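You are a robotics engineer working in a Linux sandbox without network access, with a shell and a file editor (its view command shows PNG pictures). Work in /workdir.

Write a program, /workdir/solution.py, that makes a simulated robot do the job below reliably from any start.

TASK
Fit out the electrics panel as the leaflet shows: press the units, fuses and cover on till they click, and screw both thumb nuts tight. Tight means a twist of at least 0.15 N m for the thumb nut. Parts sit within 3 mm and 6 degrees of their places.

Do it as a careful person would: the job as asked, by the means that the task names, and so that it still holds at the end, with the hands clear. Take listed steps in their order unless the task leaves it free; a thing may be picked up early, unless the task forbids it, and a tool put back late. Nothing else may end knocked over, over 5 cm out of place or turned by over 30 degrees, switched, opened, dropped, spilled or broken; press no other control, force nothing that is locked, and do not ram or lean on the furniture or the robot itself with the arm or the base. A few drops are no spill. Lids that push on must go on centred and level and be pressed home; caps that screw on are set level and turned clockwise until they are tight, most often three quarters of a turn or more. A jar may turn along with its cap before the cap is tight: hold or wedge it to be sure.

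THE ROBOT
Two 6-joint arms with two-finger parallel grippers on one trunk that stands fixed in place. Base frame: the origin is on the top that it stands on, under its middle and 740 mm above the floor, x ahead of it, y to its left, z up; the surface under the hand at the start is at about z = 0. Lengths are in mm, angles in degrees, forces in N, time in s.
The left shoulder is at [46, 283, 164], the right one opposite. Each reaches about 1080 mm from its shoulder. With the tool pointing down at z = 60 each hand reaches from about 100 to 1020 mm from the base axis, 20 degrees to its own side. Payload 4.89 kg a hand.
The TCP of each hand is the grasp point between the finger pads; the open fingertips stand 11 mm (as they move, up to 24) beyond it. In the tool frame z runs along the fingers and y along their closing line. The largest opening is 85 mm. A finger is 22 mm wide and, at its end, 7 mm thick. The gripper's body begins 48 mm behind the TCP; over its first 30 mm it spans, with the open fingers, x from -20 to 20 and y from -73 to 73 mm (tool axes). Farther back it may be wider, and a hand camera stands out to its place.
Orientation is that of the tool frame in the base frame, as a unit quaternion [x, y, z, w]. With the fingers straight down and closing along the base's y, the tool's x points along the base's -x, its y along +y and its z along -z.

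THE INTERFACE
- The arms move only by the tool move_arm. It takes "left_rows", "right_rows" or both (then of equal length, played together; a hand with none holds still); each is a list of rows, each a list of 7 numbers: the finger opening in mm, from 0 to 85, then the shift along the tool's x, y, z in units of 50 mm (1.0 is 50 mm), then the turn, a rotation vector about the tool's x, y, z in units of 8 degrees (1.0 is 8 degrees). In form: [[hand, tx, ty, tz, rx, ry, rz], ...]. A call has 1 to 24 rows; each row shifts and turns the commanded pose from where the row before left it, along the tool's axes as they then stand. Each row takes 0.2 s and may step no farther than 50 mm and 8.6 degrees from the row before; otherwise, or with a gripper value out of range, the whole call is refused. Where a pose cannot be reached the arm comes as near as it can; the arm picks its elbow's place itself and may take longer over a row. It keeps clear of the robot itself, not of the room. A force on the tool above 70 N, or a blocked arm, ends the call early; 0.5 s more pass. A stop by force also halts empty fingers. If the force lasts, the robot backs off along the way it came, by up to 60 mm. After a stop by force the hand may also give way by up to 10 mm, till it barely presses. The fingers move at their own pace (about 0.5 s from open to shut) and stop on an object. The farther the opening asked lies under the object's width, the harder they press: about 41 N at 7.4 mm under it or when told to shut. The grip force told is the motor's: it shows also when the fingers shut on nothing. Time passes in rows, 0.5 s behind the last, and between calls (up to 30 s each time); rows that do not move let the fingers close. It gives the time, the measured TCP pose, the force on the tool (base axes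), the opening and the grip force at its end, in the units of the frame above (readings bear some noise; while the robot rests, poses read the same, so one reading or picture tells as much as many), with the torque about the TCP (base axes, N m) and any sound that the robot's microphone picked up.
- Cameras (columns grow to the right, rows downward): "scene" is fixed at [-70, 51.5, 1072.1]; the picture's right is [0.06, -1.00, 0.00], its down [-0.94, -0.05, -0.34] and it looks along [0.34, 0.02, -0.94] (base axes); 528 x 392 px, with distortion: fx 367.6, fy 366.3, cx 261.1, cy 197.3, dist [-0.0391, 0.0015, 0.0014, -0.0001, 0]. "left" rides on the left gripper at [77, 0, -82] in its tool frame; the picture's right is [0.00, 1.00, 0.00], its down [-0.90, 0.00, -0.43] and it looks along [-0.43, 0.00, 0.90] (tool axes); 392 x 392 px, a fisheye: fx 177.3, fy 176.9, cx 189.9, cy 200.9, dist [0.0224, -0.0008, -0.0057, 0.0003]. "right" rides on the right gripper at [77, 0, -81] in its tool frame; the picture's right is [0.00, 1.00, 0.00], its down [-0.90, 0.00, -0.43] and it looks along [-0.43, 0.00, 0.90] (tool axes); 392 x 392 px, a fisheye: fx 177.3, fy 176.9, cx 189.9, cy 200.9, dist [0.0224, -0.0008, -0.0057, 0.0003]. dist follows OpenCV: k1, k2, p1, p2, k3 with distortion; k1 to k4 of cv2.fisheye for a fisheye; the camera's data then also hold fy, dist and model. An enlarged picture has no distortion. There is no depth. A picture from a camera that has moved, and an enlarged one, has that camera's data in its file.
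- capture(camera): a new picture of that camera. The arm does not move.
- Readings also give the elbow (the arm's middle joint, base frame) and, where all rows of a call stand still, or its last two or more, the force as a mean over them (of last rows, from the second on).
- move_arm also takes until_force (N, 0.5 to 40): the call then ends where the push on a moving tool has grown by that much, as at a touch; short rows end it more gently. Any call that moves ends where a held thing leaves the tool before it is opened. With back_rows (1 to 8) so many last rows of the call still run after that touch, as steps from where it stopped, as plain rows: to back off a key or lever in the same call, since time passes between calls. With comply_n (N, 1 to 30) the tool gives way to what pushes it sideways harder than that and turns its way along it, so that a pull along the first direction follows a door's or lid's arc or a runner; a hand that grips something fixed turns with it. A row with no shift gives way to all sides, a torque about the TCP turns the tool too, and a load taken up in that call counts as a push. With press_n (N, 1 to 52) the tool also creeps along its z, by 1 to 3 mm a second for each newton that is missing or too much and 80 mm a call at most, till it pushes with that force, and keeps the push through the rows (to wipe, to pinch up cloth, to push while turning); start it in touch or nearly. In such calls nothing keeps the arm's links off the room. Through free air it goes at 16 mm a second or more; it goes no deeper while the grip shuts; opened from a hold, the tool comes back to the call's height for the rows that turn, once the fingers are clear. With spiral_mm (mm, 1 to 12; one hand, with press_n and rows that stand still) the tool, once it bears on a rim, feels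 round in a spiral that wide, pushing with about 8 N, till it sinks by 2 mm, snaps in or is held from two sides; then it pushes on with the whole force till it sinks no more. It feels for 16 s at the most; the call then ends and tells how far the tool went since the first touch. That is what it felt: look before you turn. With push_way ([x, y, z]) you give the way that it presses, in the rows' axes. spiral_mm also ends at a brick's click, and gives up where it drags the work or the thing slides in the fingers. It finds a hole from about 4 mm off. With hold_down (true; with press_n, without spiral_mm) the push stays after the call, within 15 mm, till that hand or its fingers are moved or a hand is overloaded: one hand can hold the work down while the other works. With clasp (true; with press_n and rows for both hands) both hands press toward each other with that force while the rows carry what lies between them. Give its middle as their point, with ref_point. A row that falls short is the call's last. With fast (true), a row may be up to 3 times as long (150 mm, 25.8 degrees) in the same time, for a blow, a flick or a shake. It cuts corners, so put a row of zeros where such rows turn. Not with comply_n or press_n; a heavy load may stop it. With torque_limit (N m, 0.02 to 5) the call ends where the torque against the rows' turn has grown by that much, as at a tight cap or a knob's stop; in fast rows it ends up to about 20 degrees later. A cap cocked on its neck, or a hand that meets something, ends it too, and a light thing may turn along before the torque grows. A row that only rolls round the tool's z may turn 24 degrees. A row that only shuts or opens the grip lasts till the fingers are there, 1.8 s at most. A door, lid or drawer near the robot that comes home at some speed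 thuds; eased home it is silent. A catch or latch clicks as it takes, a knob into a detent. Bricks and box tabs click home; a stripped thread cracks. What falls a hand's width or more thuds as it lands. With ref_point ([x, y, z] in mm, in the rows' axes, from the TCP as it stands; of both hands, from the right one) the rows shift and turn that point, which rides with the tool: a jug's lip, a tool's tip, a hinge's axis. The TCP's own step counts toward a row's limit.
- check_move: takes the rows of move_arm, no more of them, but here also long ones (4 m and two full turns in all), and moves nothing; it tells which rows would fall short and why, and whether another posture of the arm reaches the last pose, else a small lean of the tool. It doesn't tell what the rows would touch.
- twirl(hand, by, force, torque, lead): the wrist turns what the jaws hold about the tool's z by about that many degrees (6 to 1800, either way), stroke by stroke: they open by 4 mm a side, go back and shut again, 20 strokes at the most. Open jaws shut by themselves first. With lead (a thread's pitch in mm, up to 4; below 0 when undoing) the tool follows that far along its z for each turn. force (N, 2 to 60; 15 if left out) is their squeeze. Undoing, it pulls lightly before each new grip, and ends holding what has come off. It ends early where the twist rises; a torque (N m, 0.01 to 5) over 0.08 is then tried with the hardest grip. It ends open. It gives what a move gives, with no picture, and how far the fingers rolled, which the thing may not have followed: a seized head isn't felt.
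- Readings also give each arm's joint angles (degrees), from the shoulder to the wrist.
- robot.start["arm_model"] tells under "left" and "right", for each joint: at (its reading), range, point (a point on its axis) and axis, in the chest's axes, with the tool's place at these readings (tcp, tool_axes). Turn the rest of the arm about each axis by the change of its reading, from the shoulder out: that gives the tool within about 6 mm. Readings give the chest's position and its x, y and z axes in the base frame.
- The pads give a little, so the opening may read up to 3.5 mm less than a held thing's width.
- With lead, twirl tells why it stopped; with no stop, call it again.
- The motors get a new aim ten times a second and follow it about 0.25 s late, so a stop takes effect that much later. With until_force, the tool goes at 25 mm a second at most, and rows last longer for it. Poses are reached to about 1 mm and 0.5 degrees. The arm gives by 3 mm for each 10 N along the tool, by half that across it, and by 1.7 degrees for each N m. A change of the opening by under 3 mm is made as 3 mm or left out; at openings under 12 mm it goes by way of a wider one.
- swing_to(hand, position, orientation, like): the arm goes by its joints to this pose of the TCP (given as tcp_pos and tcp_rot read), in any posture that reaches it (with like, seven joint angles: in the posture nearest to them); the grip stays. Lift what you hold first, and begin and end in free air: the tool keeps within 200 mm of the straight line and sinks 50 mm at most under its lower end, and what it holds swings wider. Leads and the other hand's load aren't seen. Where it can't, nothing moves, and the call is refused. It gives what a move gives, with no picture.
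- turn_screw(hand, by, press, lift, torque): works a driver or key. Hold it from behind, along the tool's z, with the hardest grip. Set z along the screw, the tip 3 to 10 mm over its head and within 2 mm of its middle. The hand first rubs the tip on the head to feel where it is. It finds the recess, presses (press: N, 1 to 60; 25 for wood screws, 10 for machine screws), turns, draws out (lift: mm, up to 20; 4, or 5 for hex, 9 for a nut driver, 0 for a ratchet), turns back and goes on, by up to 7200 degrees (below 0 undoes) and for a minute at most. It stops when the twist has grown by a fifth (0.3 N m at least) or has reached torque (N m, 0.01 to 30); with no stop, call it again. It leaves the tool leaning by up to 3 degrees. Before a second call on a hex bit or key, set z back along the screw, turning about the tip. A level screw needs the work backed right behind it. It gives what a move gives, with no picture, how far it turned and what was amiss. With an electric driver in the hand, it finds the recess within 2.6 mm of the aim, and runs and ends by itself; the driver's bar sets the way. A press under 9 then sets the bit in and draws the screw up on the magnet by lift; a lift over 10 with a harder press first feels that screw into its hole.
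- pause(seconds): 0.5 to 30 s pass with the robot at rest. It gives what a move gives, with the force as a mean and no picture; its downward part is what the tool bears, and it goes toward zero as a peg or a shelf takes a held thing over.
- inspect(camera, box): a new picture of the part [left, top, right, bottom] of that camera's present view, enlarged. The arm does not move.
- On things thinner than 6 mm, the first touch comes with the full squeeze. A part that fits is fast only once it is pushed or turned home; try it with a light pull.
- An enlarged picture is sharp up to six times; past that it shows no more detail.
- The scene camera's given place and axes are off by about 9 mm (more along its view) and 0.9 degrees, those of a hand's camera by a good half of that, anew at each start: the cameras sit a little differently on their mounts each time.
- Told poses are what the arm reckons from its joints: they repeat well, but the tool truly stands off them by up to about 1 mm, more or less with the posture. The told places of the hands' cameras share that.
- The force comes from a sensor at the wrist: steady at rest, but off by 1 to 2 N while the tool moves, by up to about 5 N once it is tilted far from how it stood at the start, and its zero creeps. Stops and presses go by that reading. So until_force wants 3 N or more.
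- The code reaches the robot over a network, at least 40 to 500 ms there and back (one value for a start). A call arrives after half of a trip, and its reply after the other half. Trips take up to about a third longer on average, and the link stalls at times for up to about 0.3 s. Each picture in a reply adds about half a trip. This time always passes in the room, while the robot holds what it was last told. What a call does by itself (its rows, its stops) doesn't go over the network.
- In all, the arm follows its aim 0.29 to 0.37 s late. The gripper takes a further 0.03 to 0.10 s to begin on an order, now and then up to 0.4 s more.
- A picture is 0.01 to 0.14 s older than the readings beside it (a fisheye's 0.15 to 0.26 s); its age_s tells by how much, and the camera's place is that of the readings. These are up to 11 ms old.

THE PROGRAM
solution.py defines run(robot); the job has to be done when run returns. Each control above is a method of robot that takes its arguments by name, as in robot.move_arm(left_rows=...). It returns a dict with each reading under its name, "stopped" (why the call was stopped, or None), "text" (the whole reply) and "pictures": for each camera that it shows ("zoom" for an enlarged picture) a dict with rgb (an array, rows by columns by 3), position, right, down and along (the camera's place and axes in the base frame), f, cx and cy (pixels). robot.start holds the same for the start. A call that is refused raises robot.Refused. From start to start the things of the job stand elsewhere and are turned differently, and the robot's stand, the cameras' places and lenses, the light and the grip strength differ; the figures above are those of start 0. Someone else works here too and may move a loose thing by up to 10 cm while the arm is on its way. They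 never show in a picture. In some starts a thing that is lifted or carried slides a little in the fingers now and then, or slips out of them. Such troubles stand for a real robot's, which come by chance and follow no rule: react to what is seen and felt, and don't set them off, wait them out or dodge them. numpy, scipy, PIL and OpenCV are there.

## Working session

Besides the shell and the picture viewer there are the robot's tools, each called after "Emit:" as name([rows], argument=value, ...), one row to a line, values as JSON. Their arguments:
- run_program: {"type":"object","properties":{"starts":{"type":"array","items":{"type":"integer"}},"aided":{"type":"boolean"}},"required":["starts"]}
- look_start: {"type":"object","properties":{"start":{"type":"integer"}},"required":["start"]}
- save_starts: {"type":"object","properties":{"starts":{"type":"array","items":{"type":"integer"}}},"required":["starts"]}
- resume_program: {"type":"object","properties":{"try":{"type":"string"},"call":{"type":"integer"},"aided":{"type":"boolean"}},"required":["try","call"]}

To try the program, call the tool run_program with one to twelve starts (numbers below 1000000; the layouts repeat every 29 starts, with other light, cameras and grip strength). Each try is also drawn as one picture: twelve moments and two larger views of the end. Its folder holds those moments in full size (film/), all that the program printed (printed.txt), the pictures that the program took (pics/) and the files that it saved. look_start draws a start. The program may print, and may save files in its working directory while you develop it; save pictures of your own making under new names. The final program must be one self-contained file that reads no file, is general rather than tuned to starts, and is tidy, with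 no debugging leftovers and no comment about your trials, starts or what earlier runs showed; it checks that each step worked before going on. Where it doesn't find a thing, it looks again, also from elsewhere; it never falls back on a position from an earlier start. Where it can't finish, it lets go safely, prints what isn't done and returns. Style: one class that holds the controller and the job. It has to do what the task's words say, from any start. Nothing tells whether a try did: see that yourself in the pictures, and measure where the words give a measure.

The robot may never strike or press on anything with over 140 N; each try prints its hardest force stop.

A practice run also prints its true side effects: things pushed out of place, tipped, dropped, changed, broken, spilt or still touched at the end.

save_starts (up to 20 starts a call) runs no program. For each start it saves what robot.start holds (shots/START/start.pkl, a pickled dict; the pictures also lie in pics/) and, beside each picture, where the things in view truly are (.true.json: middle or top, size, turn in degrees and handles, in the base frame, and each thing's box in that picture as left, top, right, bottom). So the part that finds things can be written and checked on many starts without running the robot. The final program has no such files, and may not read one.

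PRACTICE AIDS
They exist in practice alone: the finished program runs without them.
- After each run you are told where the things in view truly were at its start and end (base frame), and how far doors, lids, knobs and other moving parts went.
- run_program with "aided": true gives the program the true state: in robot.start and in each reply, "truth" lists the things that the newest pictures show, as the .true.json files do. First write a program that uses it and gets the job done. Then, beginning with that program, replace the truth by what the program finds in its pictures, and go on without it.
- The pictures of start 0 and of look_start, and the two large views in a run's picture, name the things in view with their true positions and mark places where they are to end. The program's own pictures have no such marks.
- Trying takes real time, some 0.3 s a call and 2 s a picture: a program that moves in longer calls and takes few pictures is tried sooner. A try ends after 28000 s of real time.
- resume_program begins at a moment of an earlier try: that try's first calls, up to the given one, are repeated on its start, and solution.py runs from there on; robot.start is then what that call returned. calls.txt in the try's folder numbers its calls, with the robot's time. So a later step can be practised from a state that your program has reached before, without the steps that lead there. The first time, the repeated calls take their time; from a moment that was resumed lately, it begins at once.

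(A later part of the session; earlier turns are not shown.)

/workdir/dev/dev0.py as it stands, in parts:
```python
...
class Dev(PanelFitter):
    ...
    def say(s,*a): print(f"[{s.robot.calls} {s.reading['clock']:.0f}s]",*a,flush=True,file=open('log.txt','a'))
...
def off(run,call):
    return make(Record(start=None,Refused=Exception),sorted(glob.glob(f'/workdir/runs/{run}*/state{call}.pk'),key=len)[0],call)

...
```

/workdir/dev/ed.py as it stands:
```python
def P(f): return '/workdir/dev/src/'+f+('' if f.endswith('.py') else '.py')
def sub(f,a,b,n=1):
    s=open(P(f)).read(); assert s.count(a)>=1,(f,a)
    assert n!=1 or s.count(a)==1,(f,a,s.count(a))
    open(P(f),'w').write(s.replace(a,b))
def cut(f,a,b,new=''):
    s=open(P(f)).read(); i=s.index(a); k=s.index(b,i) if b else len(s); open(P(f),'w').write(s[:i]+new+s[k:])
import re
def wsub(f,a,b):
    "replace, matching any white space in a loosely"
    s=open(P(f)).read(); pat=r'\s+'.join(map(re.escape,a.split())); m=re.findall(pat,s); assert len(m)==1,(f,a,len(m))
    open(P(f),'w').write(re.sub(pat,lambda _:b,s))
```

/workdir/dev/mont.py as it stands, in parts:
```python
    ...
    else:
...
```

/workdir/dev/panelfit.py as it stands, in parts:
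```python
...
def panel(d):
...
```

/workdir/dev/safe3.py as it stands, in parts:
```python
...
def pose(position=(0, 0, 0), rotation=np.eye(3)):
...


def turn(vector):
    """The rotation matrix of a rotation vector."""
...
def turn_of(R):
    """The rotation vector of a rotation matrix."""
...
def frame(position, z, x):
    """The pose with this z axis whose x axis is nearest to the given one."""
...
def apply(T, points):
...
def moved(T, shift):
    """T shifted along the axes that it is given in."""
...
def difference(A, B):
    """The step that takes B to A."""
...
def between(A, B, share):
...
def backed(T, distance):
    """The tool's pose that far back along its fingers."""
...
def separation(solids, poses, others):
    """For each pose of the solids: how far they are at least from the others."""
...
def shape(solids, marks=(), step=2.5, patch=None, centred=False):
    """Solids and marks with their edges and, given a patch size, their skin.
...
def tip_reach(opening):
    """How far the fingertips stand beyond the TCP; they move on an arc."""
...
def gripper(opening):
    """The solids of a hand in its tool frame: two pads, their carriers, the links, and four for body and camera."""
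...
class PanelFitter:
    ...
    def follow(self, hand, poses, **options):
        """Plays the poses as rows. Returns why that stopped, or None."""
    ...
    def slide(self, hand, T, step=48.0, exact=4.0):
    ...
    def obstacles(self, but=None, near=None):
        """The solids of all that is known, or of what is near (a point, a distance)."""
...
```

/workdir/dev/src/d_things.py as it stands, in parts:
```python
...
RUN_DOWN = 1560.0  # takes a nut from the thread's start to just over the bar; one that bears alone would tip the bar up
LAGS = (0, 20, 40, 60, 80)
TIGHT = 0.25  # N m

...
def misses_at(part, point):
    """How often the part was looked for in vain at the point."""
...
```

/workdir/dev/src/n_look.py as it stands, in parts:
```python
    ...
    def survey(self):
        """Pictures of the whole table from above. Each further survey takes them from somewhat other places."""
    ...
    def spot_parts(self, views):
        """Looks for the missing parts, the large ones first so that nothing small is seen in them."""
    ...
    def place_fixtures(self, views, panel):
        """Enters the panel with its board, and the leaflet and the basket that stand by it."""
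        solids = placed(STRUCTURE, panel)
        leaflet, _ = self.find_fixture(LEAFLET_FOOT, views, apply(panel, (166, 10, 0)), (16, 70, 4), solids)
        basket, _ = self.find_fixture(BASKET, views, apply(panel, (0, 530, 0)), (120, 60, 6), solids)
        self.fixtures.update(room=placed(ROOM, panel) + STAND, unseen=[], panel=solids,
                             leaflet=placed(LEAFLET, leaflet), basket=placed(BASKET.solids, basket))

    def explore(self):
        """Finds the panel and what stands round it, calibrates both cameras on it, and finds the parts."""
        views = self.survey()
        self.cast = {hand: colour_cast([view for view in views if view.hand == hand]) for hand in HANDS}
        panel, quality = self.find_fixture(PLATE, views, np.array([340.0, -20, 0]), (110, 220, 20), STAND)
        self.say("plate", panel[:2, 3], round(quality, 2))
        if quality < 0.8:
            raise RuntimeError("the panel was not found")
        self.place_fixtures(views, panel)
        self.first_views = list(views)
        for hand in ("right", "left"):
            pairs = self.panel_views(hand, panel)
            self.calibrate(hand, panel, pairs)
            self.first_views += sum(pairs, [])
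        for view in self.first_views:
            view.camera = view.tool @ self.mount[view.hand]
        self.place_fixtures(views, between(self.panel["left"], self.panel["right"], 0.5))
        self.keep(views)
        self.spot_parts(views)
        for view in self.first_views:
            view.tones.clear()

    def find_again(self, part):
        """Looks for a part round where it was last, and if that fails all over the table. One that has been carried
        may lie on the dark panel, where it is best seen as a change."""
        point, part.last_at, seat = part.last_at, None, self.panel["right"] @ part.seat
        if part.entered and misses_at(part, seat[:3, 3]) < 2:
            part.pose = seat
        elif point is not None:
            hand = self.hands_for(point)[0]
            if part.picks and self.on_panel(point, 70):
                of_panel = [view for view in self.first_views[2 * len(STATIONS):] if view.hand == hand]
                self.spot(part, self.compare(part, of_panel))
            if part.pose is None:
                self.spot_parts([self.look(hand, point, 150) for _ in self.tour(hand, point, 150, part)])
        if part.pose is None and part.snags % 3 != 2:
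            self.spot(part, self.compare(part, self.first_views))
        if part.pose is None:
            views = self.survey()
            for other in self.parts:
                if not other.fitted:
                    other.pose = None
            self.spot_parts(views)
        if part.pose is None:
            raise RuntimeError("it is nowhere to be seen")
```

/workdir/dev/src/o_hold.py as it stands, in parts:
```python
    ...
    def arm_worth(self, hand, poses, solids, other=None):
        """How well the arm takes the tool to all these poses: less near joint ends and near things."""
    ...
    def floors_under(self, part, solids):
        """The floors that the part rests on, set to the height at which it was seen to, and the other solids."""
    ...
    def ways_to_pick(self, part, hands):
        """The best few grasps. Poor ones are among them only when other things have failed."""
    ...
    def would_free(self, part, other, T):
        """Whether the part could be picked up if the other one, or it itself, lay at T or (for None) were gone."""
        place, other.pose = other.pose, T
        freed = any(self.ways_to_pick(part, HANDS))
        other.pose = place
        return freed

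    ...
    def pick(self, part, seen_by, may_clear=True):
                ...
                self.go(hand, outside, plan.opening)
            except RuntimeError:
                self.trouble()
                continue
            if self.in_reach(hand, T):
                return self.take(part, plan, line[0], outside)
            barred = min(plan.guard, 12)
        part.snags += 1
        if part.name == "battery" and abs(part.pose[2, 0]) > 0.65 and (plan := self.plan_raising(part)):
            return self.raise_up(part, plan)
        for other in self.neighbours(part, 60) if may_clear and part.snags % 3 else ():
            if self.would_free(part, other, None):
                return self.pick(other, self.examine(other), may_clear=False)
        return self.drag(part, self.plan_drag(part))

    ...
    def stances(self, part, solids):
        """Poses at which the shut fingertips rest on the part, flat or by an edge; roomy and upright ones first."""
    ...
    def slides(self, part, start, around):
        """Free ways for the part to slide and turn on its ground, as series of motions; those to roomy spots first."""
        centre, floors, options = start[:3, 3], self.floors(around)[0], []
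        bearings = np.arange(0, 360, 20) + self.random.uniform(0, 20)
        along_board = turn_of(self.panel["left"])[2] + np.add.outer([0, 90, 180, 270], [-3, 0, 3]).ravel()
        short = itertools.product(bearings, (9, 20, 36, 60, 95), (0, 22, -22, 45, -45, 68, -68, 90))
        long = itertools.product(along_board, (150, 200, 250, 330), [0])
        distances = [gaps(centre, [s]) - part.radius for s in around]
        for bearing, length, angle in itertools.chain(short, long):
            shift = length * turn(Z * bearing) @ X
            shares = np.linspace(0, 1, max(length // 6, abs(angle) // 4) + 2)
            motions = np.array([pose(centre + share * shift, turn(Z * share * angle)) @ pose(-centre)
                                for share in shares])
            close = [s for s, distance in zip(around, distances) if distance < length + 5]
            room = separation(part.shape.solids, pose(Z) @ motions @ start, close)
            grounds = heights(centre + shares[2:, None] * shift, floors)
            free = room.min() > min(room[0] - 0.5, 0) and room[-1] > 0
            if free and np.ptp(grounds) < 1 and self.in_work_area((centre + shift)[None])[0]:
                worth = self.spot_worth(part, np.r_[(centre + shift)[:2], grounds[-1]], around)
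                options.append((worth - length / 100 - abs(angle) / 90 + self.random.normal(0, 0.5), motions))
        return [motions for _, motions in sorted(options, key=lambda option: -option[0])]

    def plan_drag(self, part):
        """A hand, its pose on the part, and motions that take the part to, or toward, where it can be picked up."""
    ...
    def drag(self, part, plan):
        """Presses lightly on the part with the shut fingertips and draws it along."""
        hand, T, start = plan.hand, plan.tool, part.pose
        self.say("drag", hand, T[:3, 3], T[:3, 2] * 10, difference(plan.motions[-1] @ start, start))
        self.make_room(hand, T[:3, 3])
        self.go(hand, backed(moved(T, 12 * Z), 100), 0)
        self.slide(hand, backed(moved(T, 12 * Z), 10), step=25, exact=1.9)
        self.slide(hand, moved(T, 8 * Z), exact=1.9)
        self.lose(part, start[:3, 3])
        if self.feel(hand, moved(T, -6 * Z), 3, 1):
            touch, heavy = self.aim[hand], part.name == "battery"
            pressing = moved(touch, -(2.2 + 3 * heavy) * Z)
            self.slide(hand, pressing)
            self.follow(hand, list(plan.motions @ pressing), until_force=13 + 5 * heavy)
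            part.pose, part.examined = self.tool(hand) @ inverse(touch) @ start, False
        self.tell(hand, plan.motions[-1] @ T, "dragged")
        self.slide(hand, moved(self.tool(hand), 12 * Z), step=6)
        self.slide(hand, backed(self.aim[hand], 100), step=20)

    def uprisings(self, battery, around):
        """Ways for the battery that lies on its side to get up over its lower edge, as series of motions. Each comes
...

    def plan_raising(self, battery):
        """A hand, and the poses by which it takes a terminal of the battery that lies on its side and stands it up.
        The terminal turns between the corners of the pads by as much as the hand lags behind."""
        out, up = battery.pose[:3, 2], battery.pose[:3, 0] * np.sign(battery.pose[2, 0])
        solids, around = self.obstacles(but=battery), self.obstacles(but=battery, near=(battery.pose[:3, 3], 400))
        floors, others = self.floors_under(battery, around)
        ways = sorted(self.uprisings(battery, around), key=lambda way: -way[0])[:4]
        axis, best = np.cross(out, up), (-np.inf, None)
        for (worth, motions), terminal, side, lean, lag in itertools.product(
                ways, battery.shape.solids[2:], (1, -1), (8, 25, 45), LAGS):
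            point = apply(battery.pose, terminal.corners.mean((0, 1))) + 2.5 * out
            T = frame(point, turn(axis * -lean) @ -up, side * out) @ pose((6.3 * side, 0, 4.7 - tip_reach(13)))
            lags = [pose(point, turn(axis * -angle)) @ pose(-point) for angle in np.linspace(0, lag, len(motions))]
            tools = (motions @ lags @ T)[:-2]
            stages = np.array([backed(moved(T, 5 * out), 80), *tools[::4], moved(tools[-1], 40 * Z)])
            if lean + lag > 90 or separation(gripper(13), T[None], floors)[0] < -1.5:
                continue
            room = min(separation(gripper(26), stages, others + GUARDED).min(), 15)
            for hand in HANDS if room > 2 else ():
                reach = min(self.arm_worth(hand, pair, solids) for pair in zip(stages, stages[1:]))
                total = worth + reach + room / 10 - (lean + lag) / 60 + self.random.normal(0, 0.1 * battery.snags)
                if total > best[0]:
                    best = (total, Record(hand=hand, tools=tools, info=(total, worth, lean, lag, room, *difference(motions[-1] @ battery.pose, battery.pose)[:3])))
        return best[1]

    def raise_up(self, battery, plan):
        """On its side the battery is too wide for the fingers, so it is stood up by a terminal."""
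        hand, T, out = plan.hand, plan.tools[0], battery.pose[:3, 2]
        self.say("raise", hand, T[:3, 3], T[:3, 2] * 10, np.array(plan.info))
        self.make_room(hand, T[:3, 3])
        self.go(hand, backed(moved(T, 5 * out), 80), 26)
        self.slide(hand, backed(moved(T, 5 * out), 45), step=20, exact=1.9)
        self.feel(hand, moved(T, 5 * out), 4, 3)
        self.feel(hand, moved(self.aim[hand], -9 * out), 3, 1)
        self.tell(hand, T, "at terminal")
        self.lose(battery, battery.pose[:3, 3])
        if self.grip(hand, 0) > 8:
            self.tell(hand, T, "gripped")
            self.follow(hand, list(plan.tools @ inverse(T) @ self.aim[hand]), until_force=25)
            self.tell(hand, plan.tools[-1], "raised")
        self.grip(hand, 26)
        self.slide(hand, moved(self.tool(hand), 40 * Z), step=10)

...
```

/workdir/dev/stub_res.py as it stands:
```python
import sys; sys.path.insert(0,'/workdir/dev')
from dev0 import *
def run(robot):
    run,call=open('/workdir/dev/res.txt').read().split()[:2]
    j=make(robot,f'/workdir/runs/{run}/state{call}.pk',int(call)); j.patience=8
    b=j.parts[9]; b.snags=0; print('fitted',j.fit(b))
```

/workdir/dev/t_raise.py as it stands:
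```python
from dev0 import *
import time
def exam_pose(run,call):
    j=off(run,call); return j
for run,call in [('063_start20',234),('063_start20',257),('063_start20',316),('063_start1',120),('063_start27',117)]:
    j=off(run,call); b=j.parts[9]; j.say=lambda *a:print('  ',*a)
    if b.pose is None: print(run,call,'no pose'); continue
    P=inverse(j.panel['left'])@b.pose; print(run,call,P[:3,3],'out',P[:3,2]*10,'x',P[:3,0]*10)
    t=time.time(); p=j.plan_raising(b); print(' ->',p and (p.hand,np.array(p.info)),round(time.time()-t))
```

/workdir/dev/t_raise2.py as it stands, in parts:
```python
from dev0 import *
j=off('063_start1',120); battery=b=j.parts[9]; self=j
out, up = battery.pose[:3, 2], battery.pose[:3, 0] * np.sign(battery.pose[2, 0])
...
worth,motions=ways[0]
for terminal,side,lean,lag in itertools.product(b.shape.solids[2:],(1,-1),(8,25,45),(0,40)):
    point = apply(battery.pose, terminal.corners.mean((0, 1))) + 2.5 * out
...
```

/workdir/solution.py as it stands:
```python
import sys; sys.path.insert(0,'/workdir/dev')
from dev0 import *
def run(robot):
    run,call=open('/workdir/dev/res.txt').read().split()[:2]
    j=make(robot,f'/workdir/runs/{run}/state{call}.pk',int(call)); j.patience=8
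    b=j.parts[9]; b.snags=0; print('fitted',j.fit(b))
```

```bash
cd /workdir/dev; python - <<'EOF'
from ed import *
sub('n_look.py','apply(panel, (166, 10, 0)), (16, 70, 4), solids)','apply(panel, (186, 10, 0)), (36, 70, 9), solids)')
sub('n_look.py','''    def find_again(self, part):''','''    def look_round(self):
        """Finds afresh all that is loose."""
        views = self.survey()
        self.place_fixtures(views, between(self.panel["left"], self.panel["right"], 0.5))
        self.say("leaflet", self.fixtures["leaflet"][0].corners.reshape(-1, 3).min(0))
        for part in self.parts:
            if not part.fitted:
                part.pose = None
        self.spot_parts(views)

    def find_again(self, part):''')
sub('n_look.py','''        may lie on the dark panel, where it is best seen as a change."""
        point, part.last_at, seat = part.last_at, None, self.panel["right"] @ part.seat
        if part.entered and misses_at(part, seat[:3, 3]) < 2:
            part.pose = seat
        elif point is not None:
''','''        may lie on the dark panel, where it is best seen as a change. The battery may have pushed things as it fell."""
        point, part.last_at, seat = part.last_at, None, self.panel["right"] @ part.seat
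        if part.entered and misses_at(part, seat[:3, 3]) < 2:
            part.pose = seat
        elif part.name == "battery" and part.picks:
            self.look_round()
        if part.pose is None and point is not None:
''')
sub('n_look.py','''            views = self.survey()
            for other in self.parts:
                if not other.fitted:
                    other.pose = None
            self.spot_parts(views)
''','''            self.look_round()
''')
EOF
sed -i 's/patience=8/patience=1/' stub_res.py; cp stub_res.py ../solution.py; echo 067_start27 139 > res.txt
```

```text
(no output)
```

Emit:
resume_program(try="067_start27", call=139, aided=true)

```text
start 27: the program crashed; ended at 439 s after 81 calls; force stops 0; side effects: none; picture: runs/068_start27/film.png
truly, at the start (base frame, mm): bike battery middle [490.0, 267.0, 58.0], turned 48.0 degrees; battery clamp bar middle [348.0, 217.0, 26.0], turned -90.0 degrees; thumb nut middle [192.0, 80.0, 19.0], turned -116.0 degrees; thumb nut middle [137.0, 269.0, 7.0], turned -167.0 degrees; red blade fuse middle [178.0, -1.0, 3.0], turned 65.0 degrees; yellow blade fuse middle [176.0, 118.0, 3.0], turned -91.0 degrees; green blade fuse middle [225.0, 316.0, 15.0], turned 94.0 degrees; fuse cover middle [154.0, -206.0, 19.0], turned -115.0 degrees; ignition unit middle [513.0, -316.0, 20.0], turned 90.0 degrees; finned regulator middle [438.0, -365.0, 35.0], turned -90.0 degrees; starter relay middle [343.0, -229.0, 26.0], turned -26.0 degrees; flasher can middle [337.0, -546.0, 15.0], turned -108.0 degrees; electrics leaflet middle [624.0, -49.0, 133.0], turned -91.0 degrees; electrics panel middle [363.0, -45.0, 76.0], turned -90.0 degrees; electrics board middle [343.0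, -45.0, 11.0], turned -90.0 degrees; blue work shirt middle [491.0, 477.0, 48.0], its own corners (two of the hem, then the upper outer ends) [[489.0, 572.0, 8.0], [509.0, 465.0, 6.0], [366.0, 566.0, 16.0], [555.0, 542.0, 5.0]], the middle of its top edge [450.0, 369.0, 8.0], 12% lying open
truly, at the end (base frame, mm): bike battery middle [517.0, 21.0, 31.0], turned 90.0 degrees; battery clamp bar middle [348.0, 217.0, 26.0], turned -90.0 degrees; thumb nut middle [192.0, 80.0, 19.0], turned -116.0 degrees; thumb nut middle [137.0, 269.0, 7.0], turned -167.0 degrees; red blade fuse middle [178.0, -1.0, 3.0], turned 65.0 degrees; blue blade fuse middle [109.0, -15.0, 3.0], turned 164.0 degrees; yellow blade fuse middle [176.0, 118.0, 3.0], turned -91.0 degrees; green blade fuse middle [225.0, 316.0, 15.0], turned 94.0 degrees; fuse cover middle [154.0, -206.0, 19.0], turned -115.0 degrees; ignition unit middle [513.0, -316.0, 20.0], turned 90.0 degrees; finned regulator middle [438.0, -365.0, 35.0], turned -90.0 degrees; starter relay middle [343.0, -229.0, 26.0], turned -30.0 degrees; flasher can middle [337.0, -546.0, 15.0], turned -108.0 degrees; electrics leaflet middle [654.0, -58.0, 133.0], turned -90.0 degrees; electrics panel middle [363.0, -45.0, 76.0], turned -90.0 degrees; electrics board middle [343.0, -45.0, 11.0], turned -90.0 degrees
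battery: no way was found to grasp it
battery: no way was found to grasp it
too many troubles
```

```bash
cd /workdir/runs; grep -v "saved\|miss" 068_start27/log.txt | cut -c1-170 | head -32
```

```text
[139 253s] ----- battery
[170 291s] leaflet [ 555.9 -274.1    0. ]
[170 291s] spot battery 0.85 [515.2  10.1  34.8] err 4
[178 342s] exam battery left q0.82 [517.  14.  31.] err [ 1.   1.2 -1.1] tilt 101.4/103 v1
[178 342s] redness -0.8809459 -0.8951113
[178 342s] drag left [512.5  19.4  81.7] [  0.   0. -10.] [ -0.3 200.    0.    0.    0.    0. ]
[187 369s] dragged off [   1.2 -197.8    0.6   -1.     0.1    0.3] F [ 0.3  0.1 -0.3] M [0.0, 0.03, 0.01] op 0.0 ['the force on the tool changed by as much as was asked']
[196 383s] exam battery left q0.75 [518.  16.  31.] err [ 0.8  0.4 -0.3] tilt 101.5/103 v2
[196 383s] redness -0.7955635 -0.89303297
[196 383s] drag left [506.5  15.   82.2] [  0.   0. -10.] [ -0.2 150.    0.    0.    0.    0. ]
[205 408s] dragged off [  -0.1 -149.3    0.1   -0.6    0.1   -0.1] F [0.8 1.8 0.8] M [-0.14, 0.03, -0.01] op 0.0 ['the force on the tool changed by as much as was asked']
[214 425s] exam battery left q0.80 [518.  22.  31.] err [ 0.6  0.6 -0.4] tilt 101.3/103 v3
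[214 425s] redness -0.7565043 -0.88975316
[214 425s] TROUBLE RuntimeError('no way was found to grasp it') | advance pick plan_drag 
[220 439s] exam battery left q0.81 [518.  22.  30.] err [ 0.7  0.5 -0.5] tilt 101.3/103 v4
[220 439s] redness -0.77578616 -0.892891
[220 439s] TROUBLE RuntimeError('no way was found to grasp it') | advance pick plan_drag 
```

```bash
cd /workdir; python dev/mont.py 068_start27 3 h=380; cd dev; sed -i "s/off('063_start1',120)/off('068_start27',214)/; s/^ways = /print((inverse(j.panel['left'])@b.pose)[:3]*[10,10,10,1]); ways = /; s/(8,25,45),(0,40)/(8,25),(0,60)/" t_raise2.py; python t_raise2.py
```

```text
[[  2.   -0.    9.8 153.9]
 [ -0.  -10.   -0.   65.8]
 [  9.8  -0.   -2.   30.6]]
-2.1 [50.  55.  76.3]
-4.6 [81.8 65.9 98.3]
-4.6 [106.8  65.9  76.3]
-4.7 [106.7  40.9  76.3]
[194.3  18.9   5.5] 1 8 0 [-5.] [-53.3 -71.7  10.2  27.7  27.    1.2  40.9]
[194.3  18.9   5.5] 1 8 60 [-5.] [-53.3 -71.7 -22.7  46.3  59.3  29.   41. ]
[194.3  18.9   5.5] 1 25 0 [-8.8] [-110.7  -95.2  -31.4   52.    44.2   11.6   49.9]
[194.3  18.9   5.5] 1 25 60 [-8.8] [-110.7  -95.2  -60.3    5.8   66.2   30.1   38.1]
[194.3  18.9   5.5] -1 8 0 [-5.] [ -7.8 -26.1  14.3  12.   27.    1.2  40.9]
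[194.3  18.9   5.5] -1 8 60 [-5.] [ -7.8 -26.1  13.   49.3  59.3  29.   41. ]
[194.3  18.9   5.5] -1 25 0 [-8.8] [-63.7 -58.7  12.8  32.   44.2  11.6  49.9]
[194.3  18.9   5.5] -1 25 60 [-8.8] [-63.7 -58.7 -13.6  51.1  66.2  30.1  38.1]
[194.3 112.9   5.7] 1 8 0 [-4.8] [-52.8 -71.2  10.7  27.7  27.1   1.1  41. ]
[194.3 112.9   5.7] 1 8 60 [-4.8] [-52.8 -71.2 -22.2  46.9  59.3  29.   41. ]
[194.3 112.9   5.7] 1 25 0 [-8.6] [-93.6 -93.8 -30.8  51.9  44.2  11.6  49.9]
[194.3 112.9   5.7] 1 25 60 [-8.6] [-93.6 -93.8 -59.8   6.3  64.9  29.9  38.1]
[194.3 112.9   5.7] -1 8 0 [-4.8] [ -7.2 -25.6  14.9   3.4  27.1   1.1  41. ]
[194.3 112.9   5.7] -1 8 60 [-4.8] [ -7.2 -25.6  13.5  49.4  59.3  29.   41. ]
[194.3 112.9   5.7] -1 25 0 [-8.6] [-63.2 -58.1  13.3  32.1  44.2  11.6  49.9]
[194.3 112.9   5.7] -1 25 60 [-8.6] [-63.2 -58.1 -13.   51.6  64.9  29.9  38.1]
```

View /tmp/a.png

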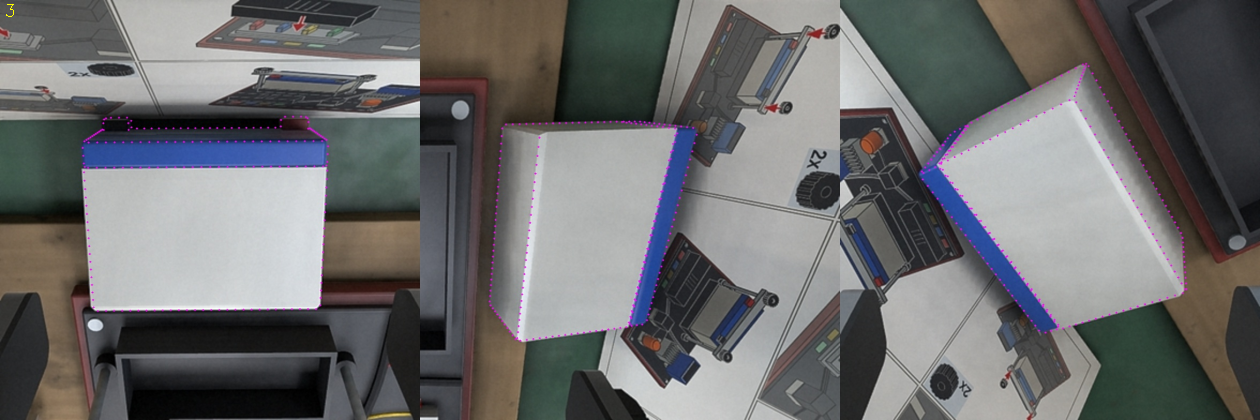

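```bash
cd /workdir/dev; python - <<'EOF'
from ed import *
sub('o_hold.py','until_force=13 + 5 * heavy','until_force=13 + 17 * heavy')
EOF
sed -i 's/patience=1/patience=2/' stub_res.py; cp stub_res.py ../solution.py
```

```text
(no output)
```

Emit:
resume_program(try="067_start27", call=139, aided=true)

```text
start 27: the program crashed; ended at 711 s after 199 calls; force stops 1, the hardest at 70 N; side effects: none; picture: runs/069_start27/film.png
truly, at the start (base frame, mm): bike battery middle [490.0, 267.0, 58.0], turned 48.0 degrees; battery clamp bar middle [348.0, 217.0, 26.0], turned -90.0 degrees; thumb nut middle [192.0, 80.0, 19.0], turned -116.0 degrees; thumb nut middle [137.0, 269.0, 7.0], turned -167.0 degrees; red blade fuse middle [178.0, -1.0, 3.0], turned 65.0 degrees; yellow blade fuse middle [176.0, 118.0, 3.0], turned -91.0 degrees; green blade fuse middle [225.0, 316.0, 15.0], turned 94.0 degrees; fuse cover middle [154.0, -206.0, 19.0], turned -115.0 degrees; ignition unit middle [513.0, -316.0, 20.0], turned 90.0 degrees; finned regulator middle [438.0, -365.0, 35.0], turned -90.0 degrees; starter relay middle [343.0, -229.0, 26.0], turned -26.0 degrees; flasher can middle [337.0, -546.0, 15.0], turned -108.0 degrees; electrics leaflet middle [624.0, -49.0, 133.0], turned -91.0 degrees; electrics panel middle [363.0, -45.0, 76.0], turned -90.0 degrees; electrics board middle [343.0, -45.0, 11.0], turned -90.0 degrees; blue work shirt middle [491.0, 477.0, 48.0], its own corners (two of the hem, then the upper outer ends) [[489.0, 572.0, 8.0], [509.0, 465.0, 6.0], [366.0, 566.0, 16.0], [555.0, 542.0, 5.0]], the middle of its top edge [450.0, 369.0, 8.0], 12% lying open
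truly, at the end (base frame, mm): bike battery middle [596.0, 227.0, 46.0], turned 42.0 degrees; battery clamp bar middle [348.0, 217.0, 26.0], turned -90.0 degrees; thumb nut middle [192.0, 80.0, 19.0], turned -116.0 degrees; thumb nut middle [137.0, 269.0, 7.0], turned -167.0 degrees; red blade fuse middle [178.0, -1.0, 3.0], turned 65.0 degrees; yellow blade fuse middle [176.0, 118.0, 3.0], turned -91.0 degrees; green blade fuse middle [224.0, 316.0, 15.0], turned 94.0 degrees; fuse cover middle [154.0, -206.0, 19.0], turned -114.0 degrees; ignition unit middle [513.0, -316.0, 20.0], turned 90.0 degrees; finned regulator middle [438.0, -365.0, 35.0], turned -90.0 degrees; starter relay middle [343.0, -229.0, 26.0], turned -33.0 degrees; flasher can middle [337.0, -546.0, 15.0], turned -108.0 degrees; electrics leaflet middle [653.0, -58.0, 133.0], turned -90.0 degrees; blue work shirt middle [491.0, 477.0, 48.0], its own corners (two of the hem, then the upper outer ends) [[489.0, 572.0, 8.0], [509.0, 465.0, 6.0], [366.0, 566.0, 16.0], [555.0, 542.0, 5.0]], the middle of its top edge [450.0, 369.0, 8.0], 12% lying open; orange washing basket middle [468.0, 471.0, 43.0], turned -94.0 degrees; electrics panel middle [363.0, -45.0, 76.0], turned -90.0 degrees
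battery: no way was found to grasp it
battery: it is no longer where it was
battery: it was not made out from close by
too many troubles
```

```bash
cd /workdir/runs; grep -v "saved\|miss" 069_start27/log.txt | cut -c1-170 | head -42
```

```text
[139 253s] ----- battery
[171 292s] leaflet [ 555.9 -273.8    0. ]
[171 292s] spot battery 0.81 [516.1  15.6  33.9] err 3
[171 292s] spot regulator 0.74 [ 438.9 -361.1   45.9] err 12
[179 342s] exam battery left q0.81 [517.  14.  31.] err [ 1.2  1.  -1.4] tilt 101.3/103 v1
[179 342s] redness -0.8001551 -0.8927899
[179 342s] TROUBLE RuntimeError('no way was found to grasp it') | advance pick plan_drag 
[185 357s] exam battery left q0.80 [517.  14.  31.] err [ 1.1  1.  -1.1] tilt 101.4/103 v2
[185 357s] redness -0.791713 -0.8931916
[185 357s] drag left [507.2  17.   82.9] [  0.   0. -10.] [ -0.2 150.    0.    0.    0.    0. ]
[194] STOP moved electrics leaflet [654.0, -58.0, 133.0] [653.0, -58.0, 133.0]
[195 390s] dragged off [ 4.  -2.6 -1.5 -1.1 -1.1  0.5] F [ 6.8 -9.7 38.6] M [-0.51, 0.14, 0.11] op 0.0 []
[206 407s] exam battery left q0.78 [522. 157.  31.] err [ 0.7  1.6 -0. ] tilt 100.9/101 v3
[206 407s] redness -0.5830558 -0.90490836
[206 407s] drag left [517.  152.5  81.8] [  0.   0. -10.] [-0.2 20.   0.   0.   0.   0. ]
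[215 432s] dragged off [ 2.4 -5.2 -1.9 -1.2 -0.9 -0.5] F [ -1.5 -13.9  43.3] M [-0.58, 0.35, 0.03] op 0.0 []
[227 454s] exam battery left q0.78 [525. 170.  30.] err [ 1.   0.6 -0.5] tilt 98.3/99 v4
[227 454s] redness -0.428236 -0.8880749
[227 454s] drag right [516.3 171.2  80.9] [  0.   0. -10.] [0.9 9.  0.  0.  0.  0. ]
[239 492s] dragged off [ 0.7  0.6 -0.9  0.3 -0.2  0.1] F [-6.1 -9.4 42.3] M [-0.13, 0.57, -0.01] op 0.0 []
[253 526s] exam battery left q0.78 [527. 178.  31.] err [ 0.9  1.5 -0.3] tilt 97.6/99 v5
[253 526s] redness -0.79686373 -0.79646325
[253 526s] drag right [520.3 180.4  80.9] [  0.   0. -10.] [ 61.5  72.4   0.   -0.   -0.  -68. ]
[264 559s] STOP stopped in row 17 (right hand): the force on the tool passed its limit at 70 N (the readings are from after the stop); the commanded pose is now the measu
[264 559s] dragged off [-15.5 -17.  -11.7  -0.1  -0.6  15.5] F [-0.5 -0.1  3.1] M [0.07, 0.07, 0.01] op 0.0 ['the force on the tool passed its limit at 70 N (the readings
[275 583s] exam battery left q0.80 [575. 232.  23.] err [ 1.3  0.6 -0.3] tilt 88.9/90 v6
[275 583s] redness -0.028895238 -0.8787694
[275 583s] raise left [646.1 224.3  26. ] [-0.8  0.9 -9.9] [-2.2 -0.8  8.  80.   3.3  6.1 30.2 21.4]
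[280 597s] at terminal off [-2.7  1.9  1.2 -0.3 -0.2 -0.4] F [ 2.1 -0.9 -0.5] M [0.0, 0.08, 0.02] op 26.0 []
[281 598s] gripped off [-2.8  1.7  1.2  0.1  0.  -0.3] F [ 0.7 -0.6 -0.4] M [0.04, -0.09, 0.09] op 14.1 []
[282 603s] raised off [-2.7  2.5  0.3  0.1  0.1 -0.3] F [ 0.7 -1.4 -4.4] M [-0.04, 0.06, 0.04] op 14.1 []
[316 642s] leaflet [ 557.4 -268.4    0. ]
[316 642s] spot battery 0.85 [561.6 278.7  46.8] err 3
[316 642s] spot flasher 0.93 [ 329.5 -540.4   20.5] err 11
[325 692s] exam battery left q0.91 [560. 282.  46.] err [ 0.3  1.2 -0.3] tilt 0.5/0 v7
[325 692s] redness 0.76558733 -0.8307693
[328 696s] plan left True -0.45 46 [ 0.   0.  47.6] [ -0.    0.1 -10. ] 362
[330 697s] pre battery left b0.14 [-1.7  2.2 -0. ] [ 0.   0.  -0.3] err [-35.5  52.5  -0.4] tilt 0.5/0 v8
[331 698s] TROUBLE RuntimeError('it is no longer where it was') | advance pick take 
[338 711s] exam battery left q0.09 [581. 245.  62.] err [-14.8  17.8  15.8] tilt 39.5/0 v9
[338 711s] TROUBLE RuntimeError('it was not made out from close by') | advance examine 
```

```bash
cd /workdir/dev; python - <<'EOF'
from ed import *
sub('o_hold.py','''            touch, heavy = self.aim[hand], part.name == "battery"
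            pressing = moved(touch, -(2.2 + 3 * heavy) * Z)
            self.slide(hand, pressing)
            self.follow(hand, list(plan.motions @ pressing), until_force=13 + 17 * heavy)
''','''            touch, heavy = self.aim[hand], part.name == "battery"
            pressing = moved(touch, -(2.2 + heavy) * Z)
            forces = dict(until_force=30, press_n=20, push_way=(-T[2, :3]).tolist()) if heavy else dict(until_force=13)
            self.slide(hand, pressing)
            self.follow(hand, list(plan.motions @ pressing), **forces)
''')
EOF
sed -i 's/patience=2/patience=4/' stub_res.py; cp stub_res.py ../solution.py
```

```text
(no output)
```

Emit:
resume_program(try="067_start27", call=139, aided=true)

```text
start 27: the program crashed; ended at 395 s after 64 calls; force stops 0; side effects: none; picture: runs/070_start27/film.png
truly, at the start (base frame, mm): bike battery middle [490.0, 267.0, 58.0], turned 48.0 degrees; battery clamp bar middle [348.0, 217.0, 26.0], turned -90.0 degrees; thumb nut middle [192.0, 80.0, 19.0], turned -116.0 degrees; thumb nut middle [137.0, 269.0, 7.0], turned -167.0 degrees; red blade fuse middle [178.0, -1.0, 3.0], turned 65.0 degrees; yellow blade fuse middle [176.0, 118.0, 3.0], turned -91.0 degrees; green blade fuse middle [225.0, 316.0, 15.0], turned 94.0 degrees; fuse cover middle [154.0, -206.0, 19.0], turned -115.0 degrees; ignition unit middle [513.0, -316.0, 20.0], turned 90.0 degrees; finned regulator middle [438.0, -365.0, 35.0], turned -90.0 degrees; starter relay middle [343.0, -229.0, 26.0], turned -26.0 degrees; flasher can middle [337.0, -546.0, 15.0], turned -108.0 degrees; electrics leaflet middle [624.0, -49.0, 133.0], turned -91.0 degrees; electrics panel middle [363.0, -45.0, 76.0],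 turned -90.0 degrees; electrics board middle [343.0, -45.0, 11.0], turned -90.0 degrees; blue work shirt middle [491.0, 477.0, 48.0], its own corners (two of the hem, then the upper outer ends) [[489.0, 572.0, 8.0], [509.0, 465.0, 6.0], [366.0, 566.0, 16.0], [555.0, 542.0, 5.0]], the middle of its top edge [450.0, 369.0, 8.0], 12% lying open
truly, at the end (base frame, mm): bike battery middle [516.0, 13.0, 32.0], turned 91.0 degrees; battery clamp bar middle [348.0, 217.0, 26.0], turned -90.0 degrees; thumb nut middle [192.0, 80.0, 19.0], turned -116.0 degrees; thumb nut middle [137.0, 269.0, 7.0], turned -167.0 degrees; red blade fuse middle [178.0, -1.0, 3.0], turned 65.0 degrees; yellow blade fuse middle [176.0, 118.0, 3.0], turned -91.0 degrees; green blade fuse middle [225.0, 316.0, 15.0], turned 94.0 degrees; fuse cover middle [154.0, -206.0, 19.0], turned -115.0 degrees; ignition unit middle [513.0, -316.0, 20.0], turned 90.0 degrees; finned regulator middle [438.0, -365.0, 35.0], turned -90.0 degrees; starter relay middle [343.0, -229.0, 26.0], turned -29.0 degrees; flasher can middle [337.0, -546.0, 15.0], turned -108.0 degrees; electrics leaflet middle [654.0, -58.0, 133.0], turned -90.0 degrees; electrics panel middle [363.0, -45.0, 76.0], turned -90.0 degrees; electrics board middle [343.0, -45.0, 11.0], turned -90.0 degrees
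battery: no way was found to grasp it
battery: no way was found to grasp it
battery: no way was found to grasp it
battery: no way was found to grasp it
battery: no way was found to grasp it
too many troubles
```

```bash
cd /workdir/runs; grep -v "saved\|miss\|redness" 070_start27/log.txt | cut -c1-150 | head -42
```

```text
[139 253s] ----- battery
[170 291s] leaflet [ 556.  -272.6    0. ]
[170 291s] spot battery 0.81 [517.   14.6  33.1] err 2
[179 338s] exam battery left q0.82 [517.  14.  31.] err [ 1.1  1.  -1.4] tilt 101.3/103 v1
[179 338s] TROUBLE RuntimeError('no way was found to grasp it') | advance pick plan_drag 
[185 352s] exam battery left q0.81 [517.  14.  31.] err [ 1.1  1.  -1.4] tilt 101.3/103 v2
[185 352s] TROUBLE RuntimeError('no way was found to grasp it') | advance pick plan_drag 
[191 366s] exam battery left q0.81 [517.  14.  31.] err [ 1.2  0.8 -1.3] tilt 101.3/103 v3
[191 366s] TROUBLE RuntimeError('no way was found to grasp it') | advance pick plan_drag 
[197 380s] exam battery left q0.81 [517.  14.  31.] err [ 1.1  0.9 -1.3] tilt 101.4/103 v4
[197 380s] TROUBLE RuntimeError('no way was found to grasp it') | advance pick plan_drag 
[203 395s] exam battery left q0.80 [517.  14.  31.] err [ 1.2  1.  -1.2] tilt 101.3/103 v5
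[203 395s] TROUBLE RuntimeError('no way was found to grasp it') | advance pick plan_drag 
```

```bash
cd /workdir/dev; cat > t_drag3.py <<'EOF'
from dev0 import *
j=off('070_start27',179); part=b=j.parts[9]; self=j
centre=part.pose[:3,3]; raw=self.obstacles(but=part, near=(centre, 450))
fl,ot=self.floors_under(part, raw); around=fl+ot
print([(s.colour,round(separation(b.shape.solids,b.pose[None],[s])[0],1)) for s in around if separation(b.shape.solids,b.pose[None],[s])[0]<12])
print(len(self.slides(part,part.pose,around)),len(self.stances(part,around)))
y0=turn_of(self.panel["left"])[2]
for be in (87,90,93,96,267,270,273):
    sh=150*turn(Z*(be+y0))@X; M=np.array([pose(s*sh) for s in np.linspace(0,1,8)])
    print(be,separation(part.shape.solids,pose(Z)@M@b.pose,around))
EOF
python t_drag3.py
```

```text
[('mat', np.float32(0.0)), ('red', np.float32(8.6)), ('wood', np.float32(-1.3)), ('light', np.float32(-0.8))]
0 120
87 [-0.3 -1.  -1.9 -2.7 -3.5 -4.3 -5.2 -6. ]
90 [-0.3 -0.3 -0.3 -0.3 -0.3 -0.3 -0.3 -0.3]
93 [-0.3 -0.5 -0.7 -1.  -1.2 -1.4 -1.6 -1.8]
96 [-0.3 -0.7 -1.2 -1.6 -2.1 -2.5 -3.8 -3.4]
267 [-0.3 -0.5 -0.7 -0.9 -1.2 -1.4 -1.6 -1.8]
270 [-0.3 -0.3 -0.4 -0.5 -0.5 -0.6 -0.7 -0.8]
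273 [-0.3 -1.2 -2.2 -3.2 -4.2 -5.1 -6.1 -7.1]
```

```bash
cd /workdir/dev; python - <<'EOF'
from ed import *
sub('o_hold.py','room = separation(part.shape.solids, pose(Z) @ motions @ start, close)','room = separation(part.shape.solids, pose(Z * max(1, part.radius / 25)) @ motions @ start, close)')
EOF
python t_drag3.py | head -2
```

```text
[('mat', np.float32(0.0)), ('red', np.float32(8.6)), ('wood', np.float32(-1.3)), ('light', np.float32(-0.8))]
22 120
```

Emit:
resume_program(try="067_start27", call=139, aided=true)

```text
start 27: the program ran to its end; ended at 936 s after 283 calls; force stops 0; side effects: none; picture: runs/071_start27/film.png
truly, at the start (base frame, mm): bike battery middle [490.0, 267.0, 58.0], turned 48.0 degrees; battery clamp bar middle [348.0, 217.0, 26.0], turned -90.0 degrees; thumb nut middle [192.0, 80.0, 19.0], turned -116.0 degrees; thumb nut middle [137.0, 269.0, 7.0], turned -167.0 degrees; red blade fuse middle [178.0, -1.0, 3.0], turned 65.0 degrees; yellow blade fuse middle [176.0, 118.0, 3.0], turned -91.0 degrees; green blade fuse middle [225.0, 316.0, 15.0], turned 94.0 degrees; fuse cover middle [154.0, -206.0, 19.0], turned -115.0 degrees; ignition unit middle [513.0, -316.0, 20.0], turned 90.0 degrees; finned regulator middle [438.0, -365.0, 35.0], turned -90.0 degrees; starter relay middle [343.0, -229.0, 26.0], turned -26.0 degrees; flasher can middle [337.0, -546.0, 15.0], turned -108.0 degrees; electrics leaflet middle [624.0, -49.0, 133.0], turned -91.0 degrees; electrics panel middle [363.0, -45.0, 76.0], turned -90.0 degrees; electrics board middle [343.0, -45.0, 11.0], turned -90.0 degrees; blue work shirt middle [491.0, 477.0, 48.0], its own corners (two of the hem, then the upper outer ends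) [[489.0, 572.0, 8.0], [509.0, 465.0, 6.0], [366.0, 566.0, 16.0], [555.0, 542.0, 5.0]], the middle of its top edge [450.0, 369.0, 8.0], 12% lying open
truly, at the end (base frame, mm): bike battery middle [516.0, 0.0, 32.0], turned 90.0 degrees; battery clamp bar middle [348.0, 217.0, 26.0], turned -90.0 degrees; thumb nut middle [192.0, 80.0, 19.0], turned -116.0 degrees; thumb nut middle [137.0, 269.0, 7.0], turned -167.0 degrees; red blade fuse middle [178.0, -1.0, 3.0], turned 65.0 degrees; yellow blade fuse middle [176.0, 118.0, 3.0], turned -91.0 degrees; green blade fuse middle [225.0, 316.0, 15.0], turned 94.0 degrees; fuse cover middle [154.0, -206.0, 19.0], turned -114.0 degrees; ignition unit middle [513.0, -316.0, 20.0], turned 90.0 degrees; finned regulator middle [438.0, -365.0, 35.0], turned -90.0 degrees; starter relay middle [343.0, -229.0, 26.0], turned -30.0 degrees; flasher can middle [337.0, -546.0, 15.0], turned -108.0 degrees; electrics leaflet middle [654.0, -58.0, 133.0], turned -90.0 degrees; electrics panel middle [363.0, -45.0, 76.0], turned -90.0 degrees; electrics board middle [343.0, -45.0, 11.0], turned -90.0 degrees
fitted False
```

```bash
cd /workdir/runs; grep -v "saved\|miss\|redness" 071_start27/log.txt | cut -c1-150 | head -42
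```

```text
[139 253s] ----- battery
[171 292s] leaflet [ 556.9 -273.9    0. ]
[171 292s] spot battery 0.84 [516.1  12.1  31.5] err 1
[180 337s] exam battery left q0.80 [517.  14.  31.] err [ 1.2  1.1 -1.3] tilt 101.3/103 v1
[180 337s] drag left [504.   16.6  83.5] [  0.   0. -10.] [-7.2 -5.4  0.   0.   0.   0. ]
[188 366s] dragged off [ 0.6  1.6 -1.4  0.5 -0.1 -0.5] F [-0.3  4.1 14.6] M [0.17, 0.3, -0.06] op 0.0 []
[198 383s] exam battery left q0.75 [517.  10.  33.] err [ 1.8  0.9 -0.5] tilt 94.9/94 v2
[198 383s] drag left [507.6  12.8  82.3] [  0.   0. -10.] [ 1.9 35.9  0.   0.   0.   0. ]
[206 411s] dragged off [ 2.8 -3.1 -1.6 -1.  -0.6  0. ] F [ 4.3 -9.1 20.5] M [-0.32, 0.02, 0.1] op 0.0 []
[216 425s] exam battery left q0.76 [518.  44.  31.] err [ 2.2  1.  -0.3] tilt 101.4/103 v3
[216 425s] drag left [505.9  49.4  83. ] [  0.   0. -10.] [-5.  -7.5  0.   0.   0.   0. ]
[224 451s] dragged off [ 2.4  2.2 -0.3  0.1 -0.2 -0.2] F [ 1.8  7.2 18.2] M [0.04, 0.18, -0.02] op 0.0 []
[235 469s] exam battery left q0.79 [518.  38.  31.] err [ 0.6  1.4 -0.2] tilt 101.2/103 v4
[235 469s] drag left [505.6  39.9  83.2] [  0.   0. -10.] [-1.3 -8.9  0.   0.   0.   0. ]
[242 493s] dragged off [ 1.8  1.5  0.4  0.4 -0.3  0.2] F [ 1.3  8.5 18.8] M [0.17, 0.22, -0.07] op 0.0 []
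[252 507s] exam battery left q0.75 [518.  34.  30.] err [ 1.2  0.9 -0.7] tilt 101.2/103 v5
[252 507s] drag left [508.9  37.2  82.3] [  0.   0. -10.] [-7.2 -5.4  0.   0.   0.   0. ]
[260 539s] dragged off [ 2.8  1.5 -0.1  0.5 -0.1  0.1] F [ 1.3  7.  18.5] M [0.3, 0.27, -0.06] op 0.0 []
[270 554s] exam battery left q0.77 [517.  30.  33.] err [ 1.9  1.3 -0. ] tilt 95.8/97 v6
[270 554s] drag left [508.1  36.2  82.4] [  0.   0. -10.] [-7.1 -5.5  0.   0.   0.   0. ]
[277 576s] dragged off [ 2.1  2.1 -0.5  0.4 -0.  -0.1] F [ 1.6  7.1 17.6] M [0.24, 0.17, -0.03] op 0.0 []
[287 589s] exam battery left q0.74 [517.  27.  31.] err [ 0.3  0.5 -0. ] tilt 101.7/103 v7
[287 589s] drag left [509.   25.4  83.5] [ 1.4 -2.  -9.7] [-8.7  2.2  0.   0.   0.   0. ]
[295 617s] dragged off [ 2.5 -2.1 -1.3 -0.8 -0.3  0.1] F [ 1.2 -2.5 19.1] M [-0.16, 0.27, 0.06] op 0.0 []
[305 633s] exam battery left q0.80 [518.  27.  31.] err [ 0.6  0.9 -0.4] tilt 101.3/103 v8
[305 633s] drag left [508.3  27.   82.2] [-2.   1.4 -9.7] [-7.3 -5.3  0.   0.   0.   0. ]
[312 659s] dragged off [ 2.3  0.9  0.2  0.3 -0.1 -0.2] F [ 1.2  7.5 19.3] M [0.05, 0.19, -0.03] op 0.0 []
[322 676s] exam battery left q0.81 [518.  23.  30.] err [ 0.7  0.9 -0.5] tilt 101.3/103 v9
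[322 676s] drag left [506.7  21.1  82.6] [  0.   0. -10.] [ -5.8 -19.1   0.    0.    0.    0. ]
[329 702s] dragged off [ 1.5  2.2 -0.2  0.   0.   0.2] F [ 0.6  6.1 17.8] M [0.03, 0.18, -0.03] op 0.0 []
[340 723s] exam battery left q0.79 [516.   5.  33.] err [1.1 0.4 0.2] tilt 96.9/97 v10
[340 723s] drag left [512.9   6.1  82.3] [  0.   0. -10.] [ 3.2 -8.4  0.   0.   0.   0. ]
[348 750s] dragged off [ 1.2  1.4 -2.2 -0.2  0.3 -0.2] F [-1.6  9.2 17.5] M [-0.06, 0.18, -0.07] op 0.0 []
[358 772s] exam battery right q0.77 [518.  -1.  30.] err [ 1.1  1.  -0.5] tilt 101.2/103 v11
[358 772s] drag right [509.7   2.9  82.1] [  0.   0. -10.] [-6.9  5.8  0.   0.   0.   0. ]
[365 794s] dragged off [ 2.4 -1.8 -0.3 -0.5 -0.1  0.4] F [ 0.8 -9.1 21.3] M [0.07, 0.24, 0.07] op 0.0 []
[378 824s] exam battery left q0.75 [518.   4.  32.] err [0.6 1.5 0.5] tilt 103.1/103 v12
[378 824s] drag left [504.    4.9  85.5] [  0.   0. -10.] [-1.4 19.9  0.   0.   0.   0. ]
[385 850s] dragged off [ 1.2 -2.2 -1.9 -0.8 -0.   0. ] F [ 0.2 -9.5 17.4] M [0.02, 0.32, 0.06] op 0.0 []
[395 865s] exam battery left q0.74 [518.  21.  31.] err [ 0.8  0.8 -0.4] tilt 101.5/103 v13
[395 865s] drag left [511.2  20.3  82.3] [  0.   0. -10.] [ 0.2 -9.   0.   0.   0.   0. ]
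[402 890s] dragged off [ 1.3  1.4 -0.2  0.6 -0.2 -0.4] F [-1.9  7.8 16.8] M [0.19, 0.32, -0.06] op 0.0 []
```

```bash
cd /workdir/dev; python - <<'EOF'
from ed import *
cut('o_hold.py','    def plan_raising(self, battery):','    def raise_up(self','''    def terminal_grasps(self, battery, floors, others):
        """Yields the tool's poses at which the corners of the pads can take a terminal of the lying battery,
        each with that terminal's place and the angle between the fingers and the lid."""
        out, up = battery.pose[:3, 2], battery.pose[:3, 0] * np.sign(battery.pose[2, 0])
        for terminal, side, lean in itertools.product(battery.shape.solids[2:], (1, -1), (8, 25, 45)):
            point = apply(battery.pose, terminal.corners.mean((0, 1))) + 2.5 * out
            for shallow in (0, 2.5, 5):
                T = frame(point + shallow * up, turn(np.cross(up, out) * lean) @ -up, side * out)
                T = T @ pose((6.3 * side, 0, 4.7 - tip_reach(13)))
                if separation(gripper(13), T[None], floors)[0] > -1:
                    stages = np.array([backed(moved(T, 5 * out), back) for back in (0, 40, 80)])
                    if separation(gripper(26), stages, others).min() > 2:
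                        yield T, point, lean
                    break

    def plan_raising(self, battery):
        """A hand, and the poses by which it stands up the battery that lies on its side; None if there is no way.
        The terminal turns between the pads by as much as the hand lags behind."""
        if battery.name != "battery" or abs(battery.pose[2, 0]) < 0.65:
            return None
        solids, around = self.obstacles(but=battery), self.obstacles(but=battery, near=(battery.pose[:3, 3], 400))
        floors, others = self.floors_under(battery, around)
        grasps = list(self.terminal_grasps(battery, floors, others + GUARDED))
        ways = sorted(self.uprisings(battery, around), key=lambda way: -way[0])[:3] if grasps else []
        back, best = battery.pose[:3, 1] * -np.sign(battery.pose[2, 0]), (-np.inf, None)
        for (worth, motions), (T, point, lean) in itertools.product(ways, grasps):
            for lag in range(0, 91 - lean, 20):
                lags = [pose(point, turn(back * angle)) @ pose(-point) for angle in np.linspace(0, lag, len(motions))]
                tools = (motions @ lags @ T)[:-2]
                stages = np.array([backed(T, 80), *tools[::4], moved(tools[-1], 40 * Z)])
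                room = min(separation(gripper(26), stages[2:], others + GUARDED).min(), 15)
                for hand in HANDS if room > 2 else ():
                    total = min(self.arm_worth(hand, pair, solids) for pair in zip(stages, stages[1:]))
                    total += worth + room / 10 - (lean + lag) / 60 + self.random.normal(0, 0.1 * battery.snags)
                    if total > best[0]:
                        best = (total, Record(hand=hand, tools=tools, info=(total, worth, lean, lag, room, *difference(motions[-1] @ battery.pose, battery.pose)[:3])))
        return best[1]

''')
sub('o_hold.py','''        if part.name == "battery" and abs(part.pose[2, 0]) > 0.65 and (plan := self.plan_raising(part)):''','''        if plan := self.plan_raising(part):''')
sub('o_hold.py','''        """Whether the part could be picked up if the other one, or it itself, lay at T or (for None) were gone."""''','''        """Whether the part could be taken if the other one, or it itself, lay at T or (for None) were gone."""''')
sub('o_hold.py','freed = any(self.ways_to_pick(part, HANDS))','freed = any(self.ways_to_pick(part, HANDS)) or self.plan_raising(part) is not None')
sub('d_things.py','LAGS = (0, 20, 40, 60, 80)\n','')
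EOF
python t_raise.py; cat > t_drag4.py <<'EOF'
from dev0 import *
import time
j=off('070_start27',179); b=j.parts[9]; t=time.time(); p=j.plan_drag(b); print(difference(p.motions[-1]@b.pose,b.pose),time.time()-t)
b.pose=p.motions[-1]@b.pose; p=j.plan_raising(b); print(p and np.array(p.info))
if p: print(p.tools[0][:3,2],p.tools[-1][:3,2])
EOF
python t_drag4.py
```

```text
063_start20 234 [-86.5 236.7  44.2] out [-9.8  1.5  1. ] x [1.1 0.8 9.9]
 -> ('right', array([ 0.6, -1.2, 25. ,  0. , 15. , 20.9, 22.2, 13. ])) 1
063_start20 257 no pose
063_start20 316 [-60.1 166.1  54.8] out [-9.9  1.5 -0.2] x [0.4 3.7 9.3]
 -> ('right', array([ -5.2,  -6.4,  25. ,   0. ,  15. ,  34.7, -34.2,  36.7])) 1
063_start1 120 [136.2 -37.6  41.9] out [ 3.1  9.4 -1.1] x [2.9 0.1 9.6]
 -> None 0
063_start27 117 [66.8 55.2 76.9] out [9.1 0.  4.1] x [-4.1 -0.   9.1]
 -> ('left', array([ -1.3,  -2. ,  45. ,   0. ,  11.2, -16.8,  -0.2,   1.4])) 2
[ -8.  149.8   0.    0.    0.    0. ] 6.930318355560303
[ -0.6  -1.2   8.   20.   15.  -72.4  24.2  24.1]
[-0.3 -0.  -0.9] [ 0.8  0.  -0.6]
```

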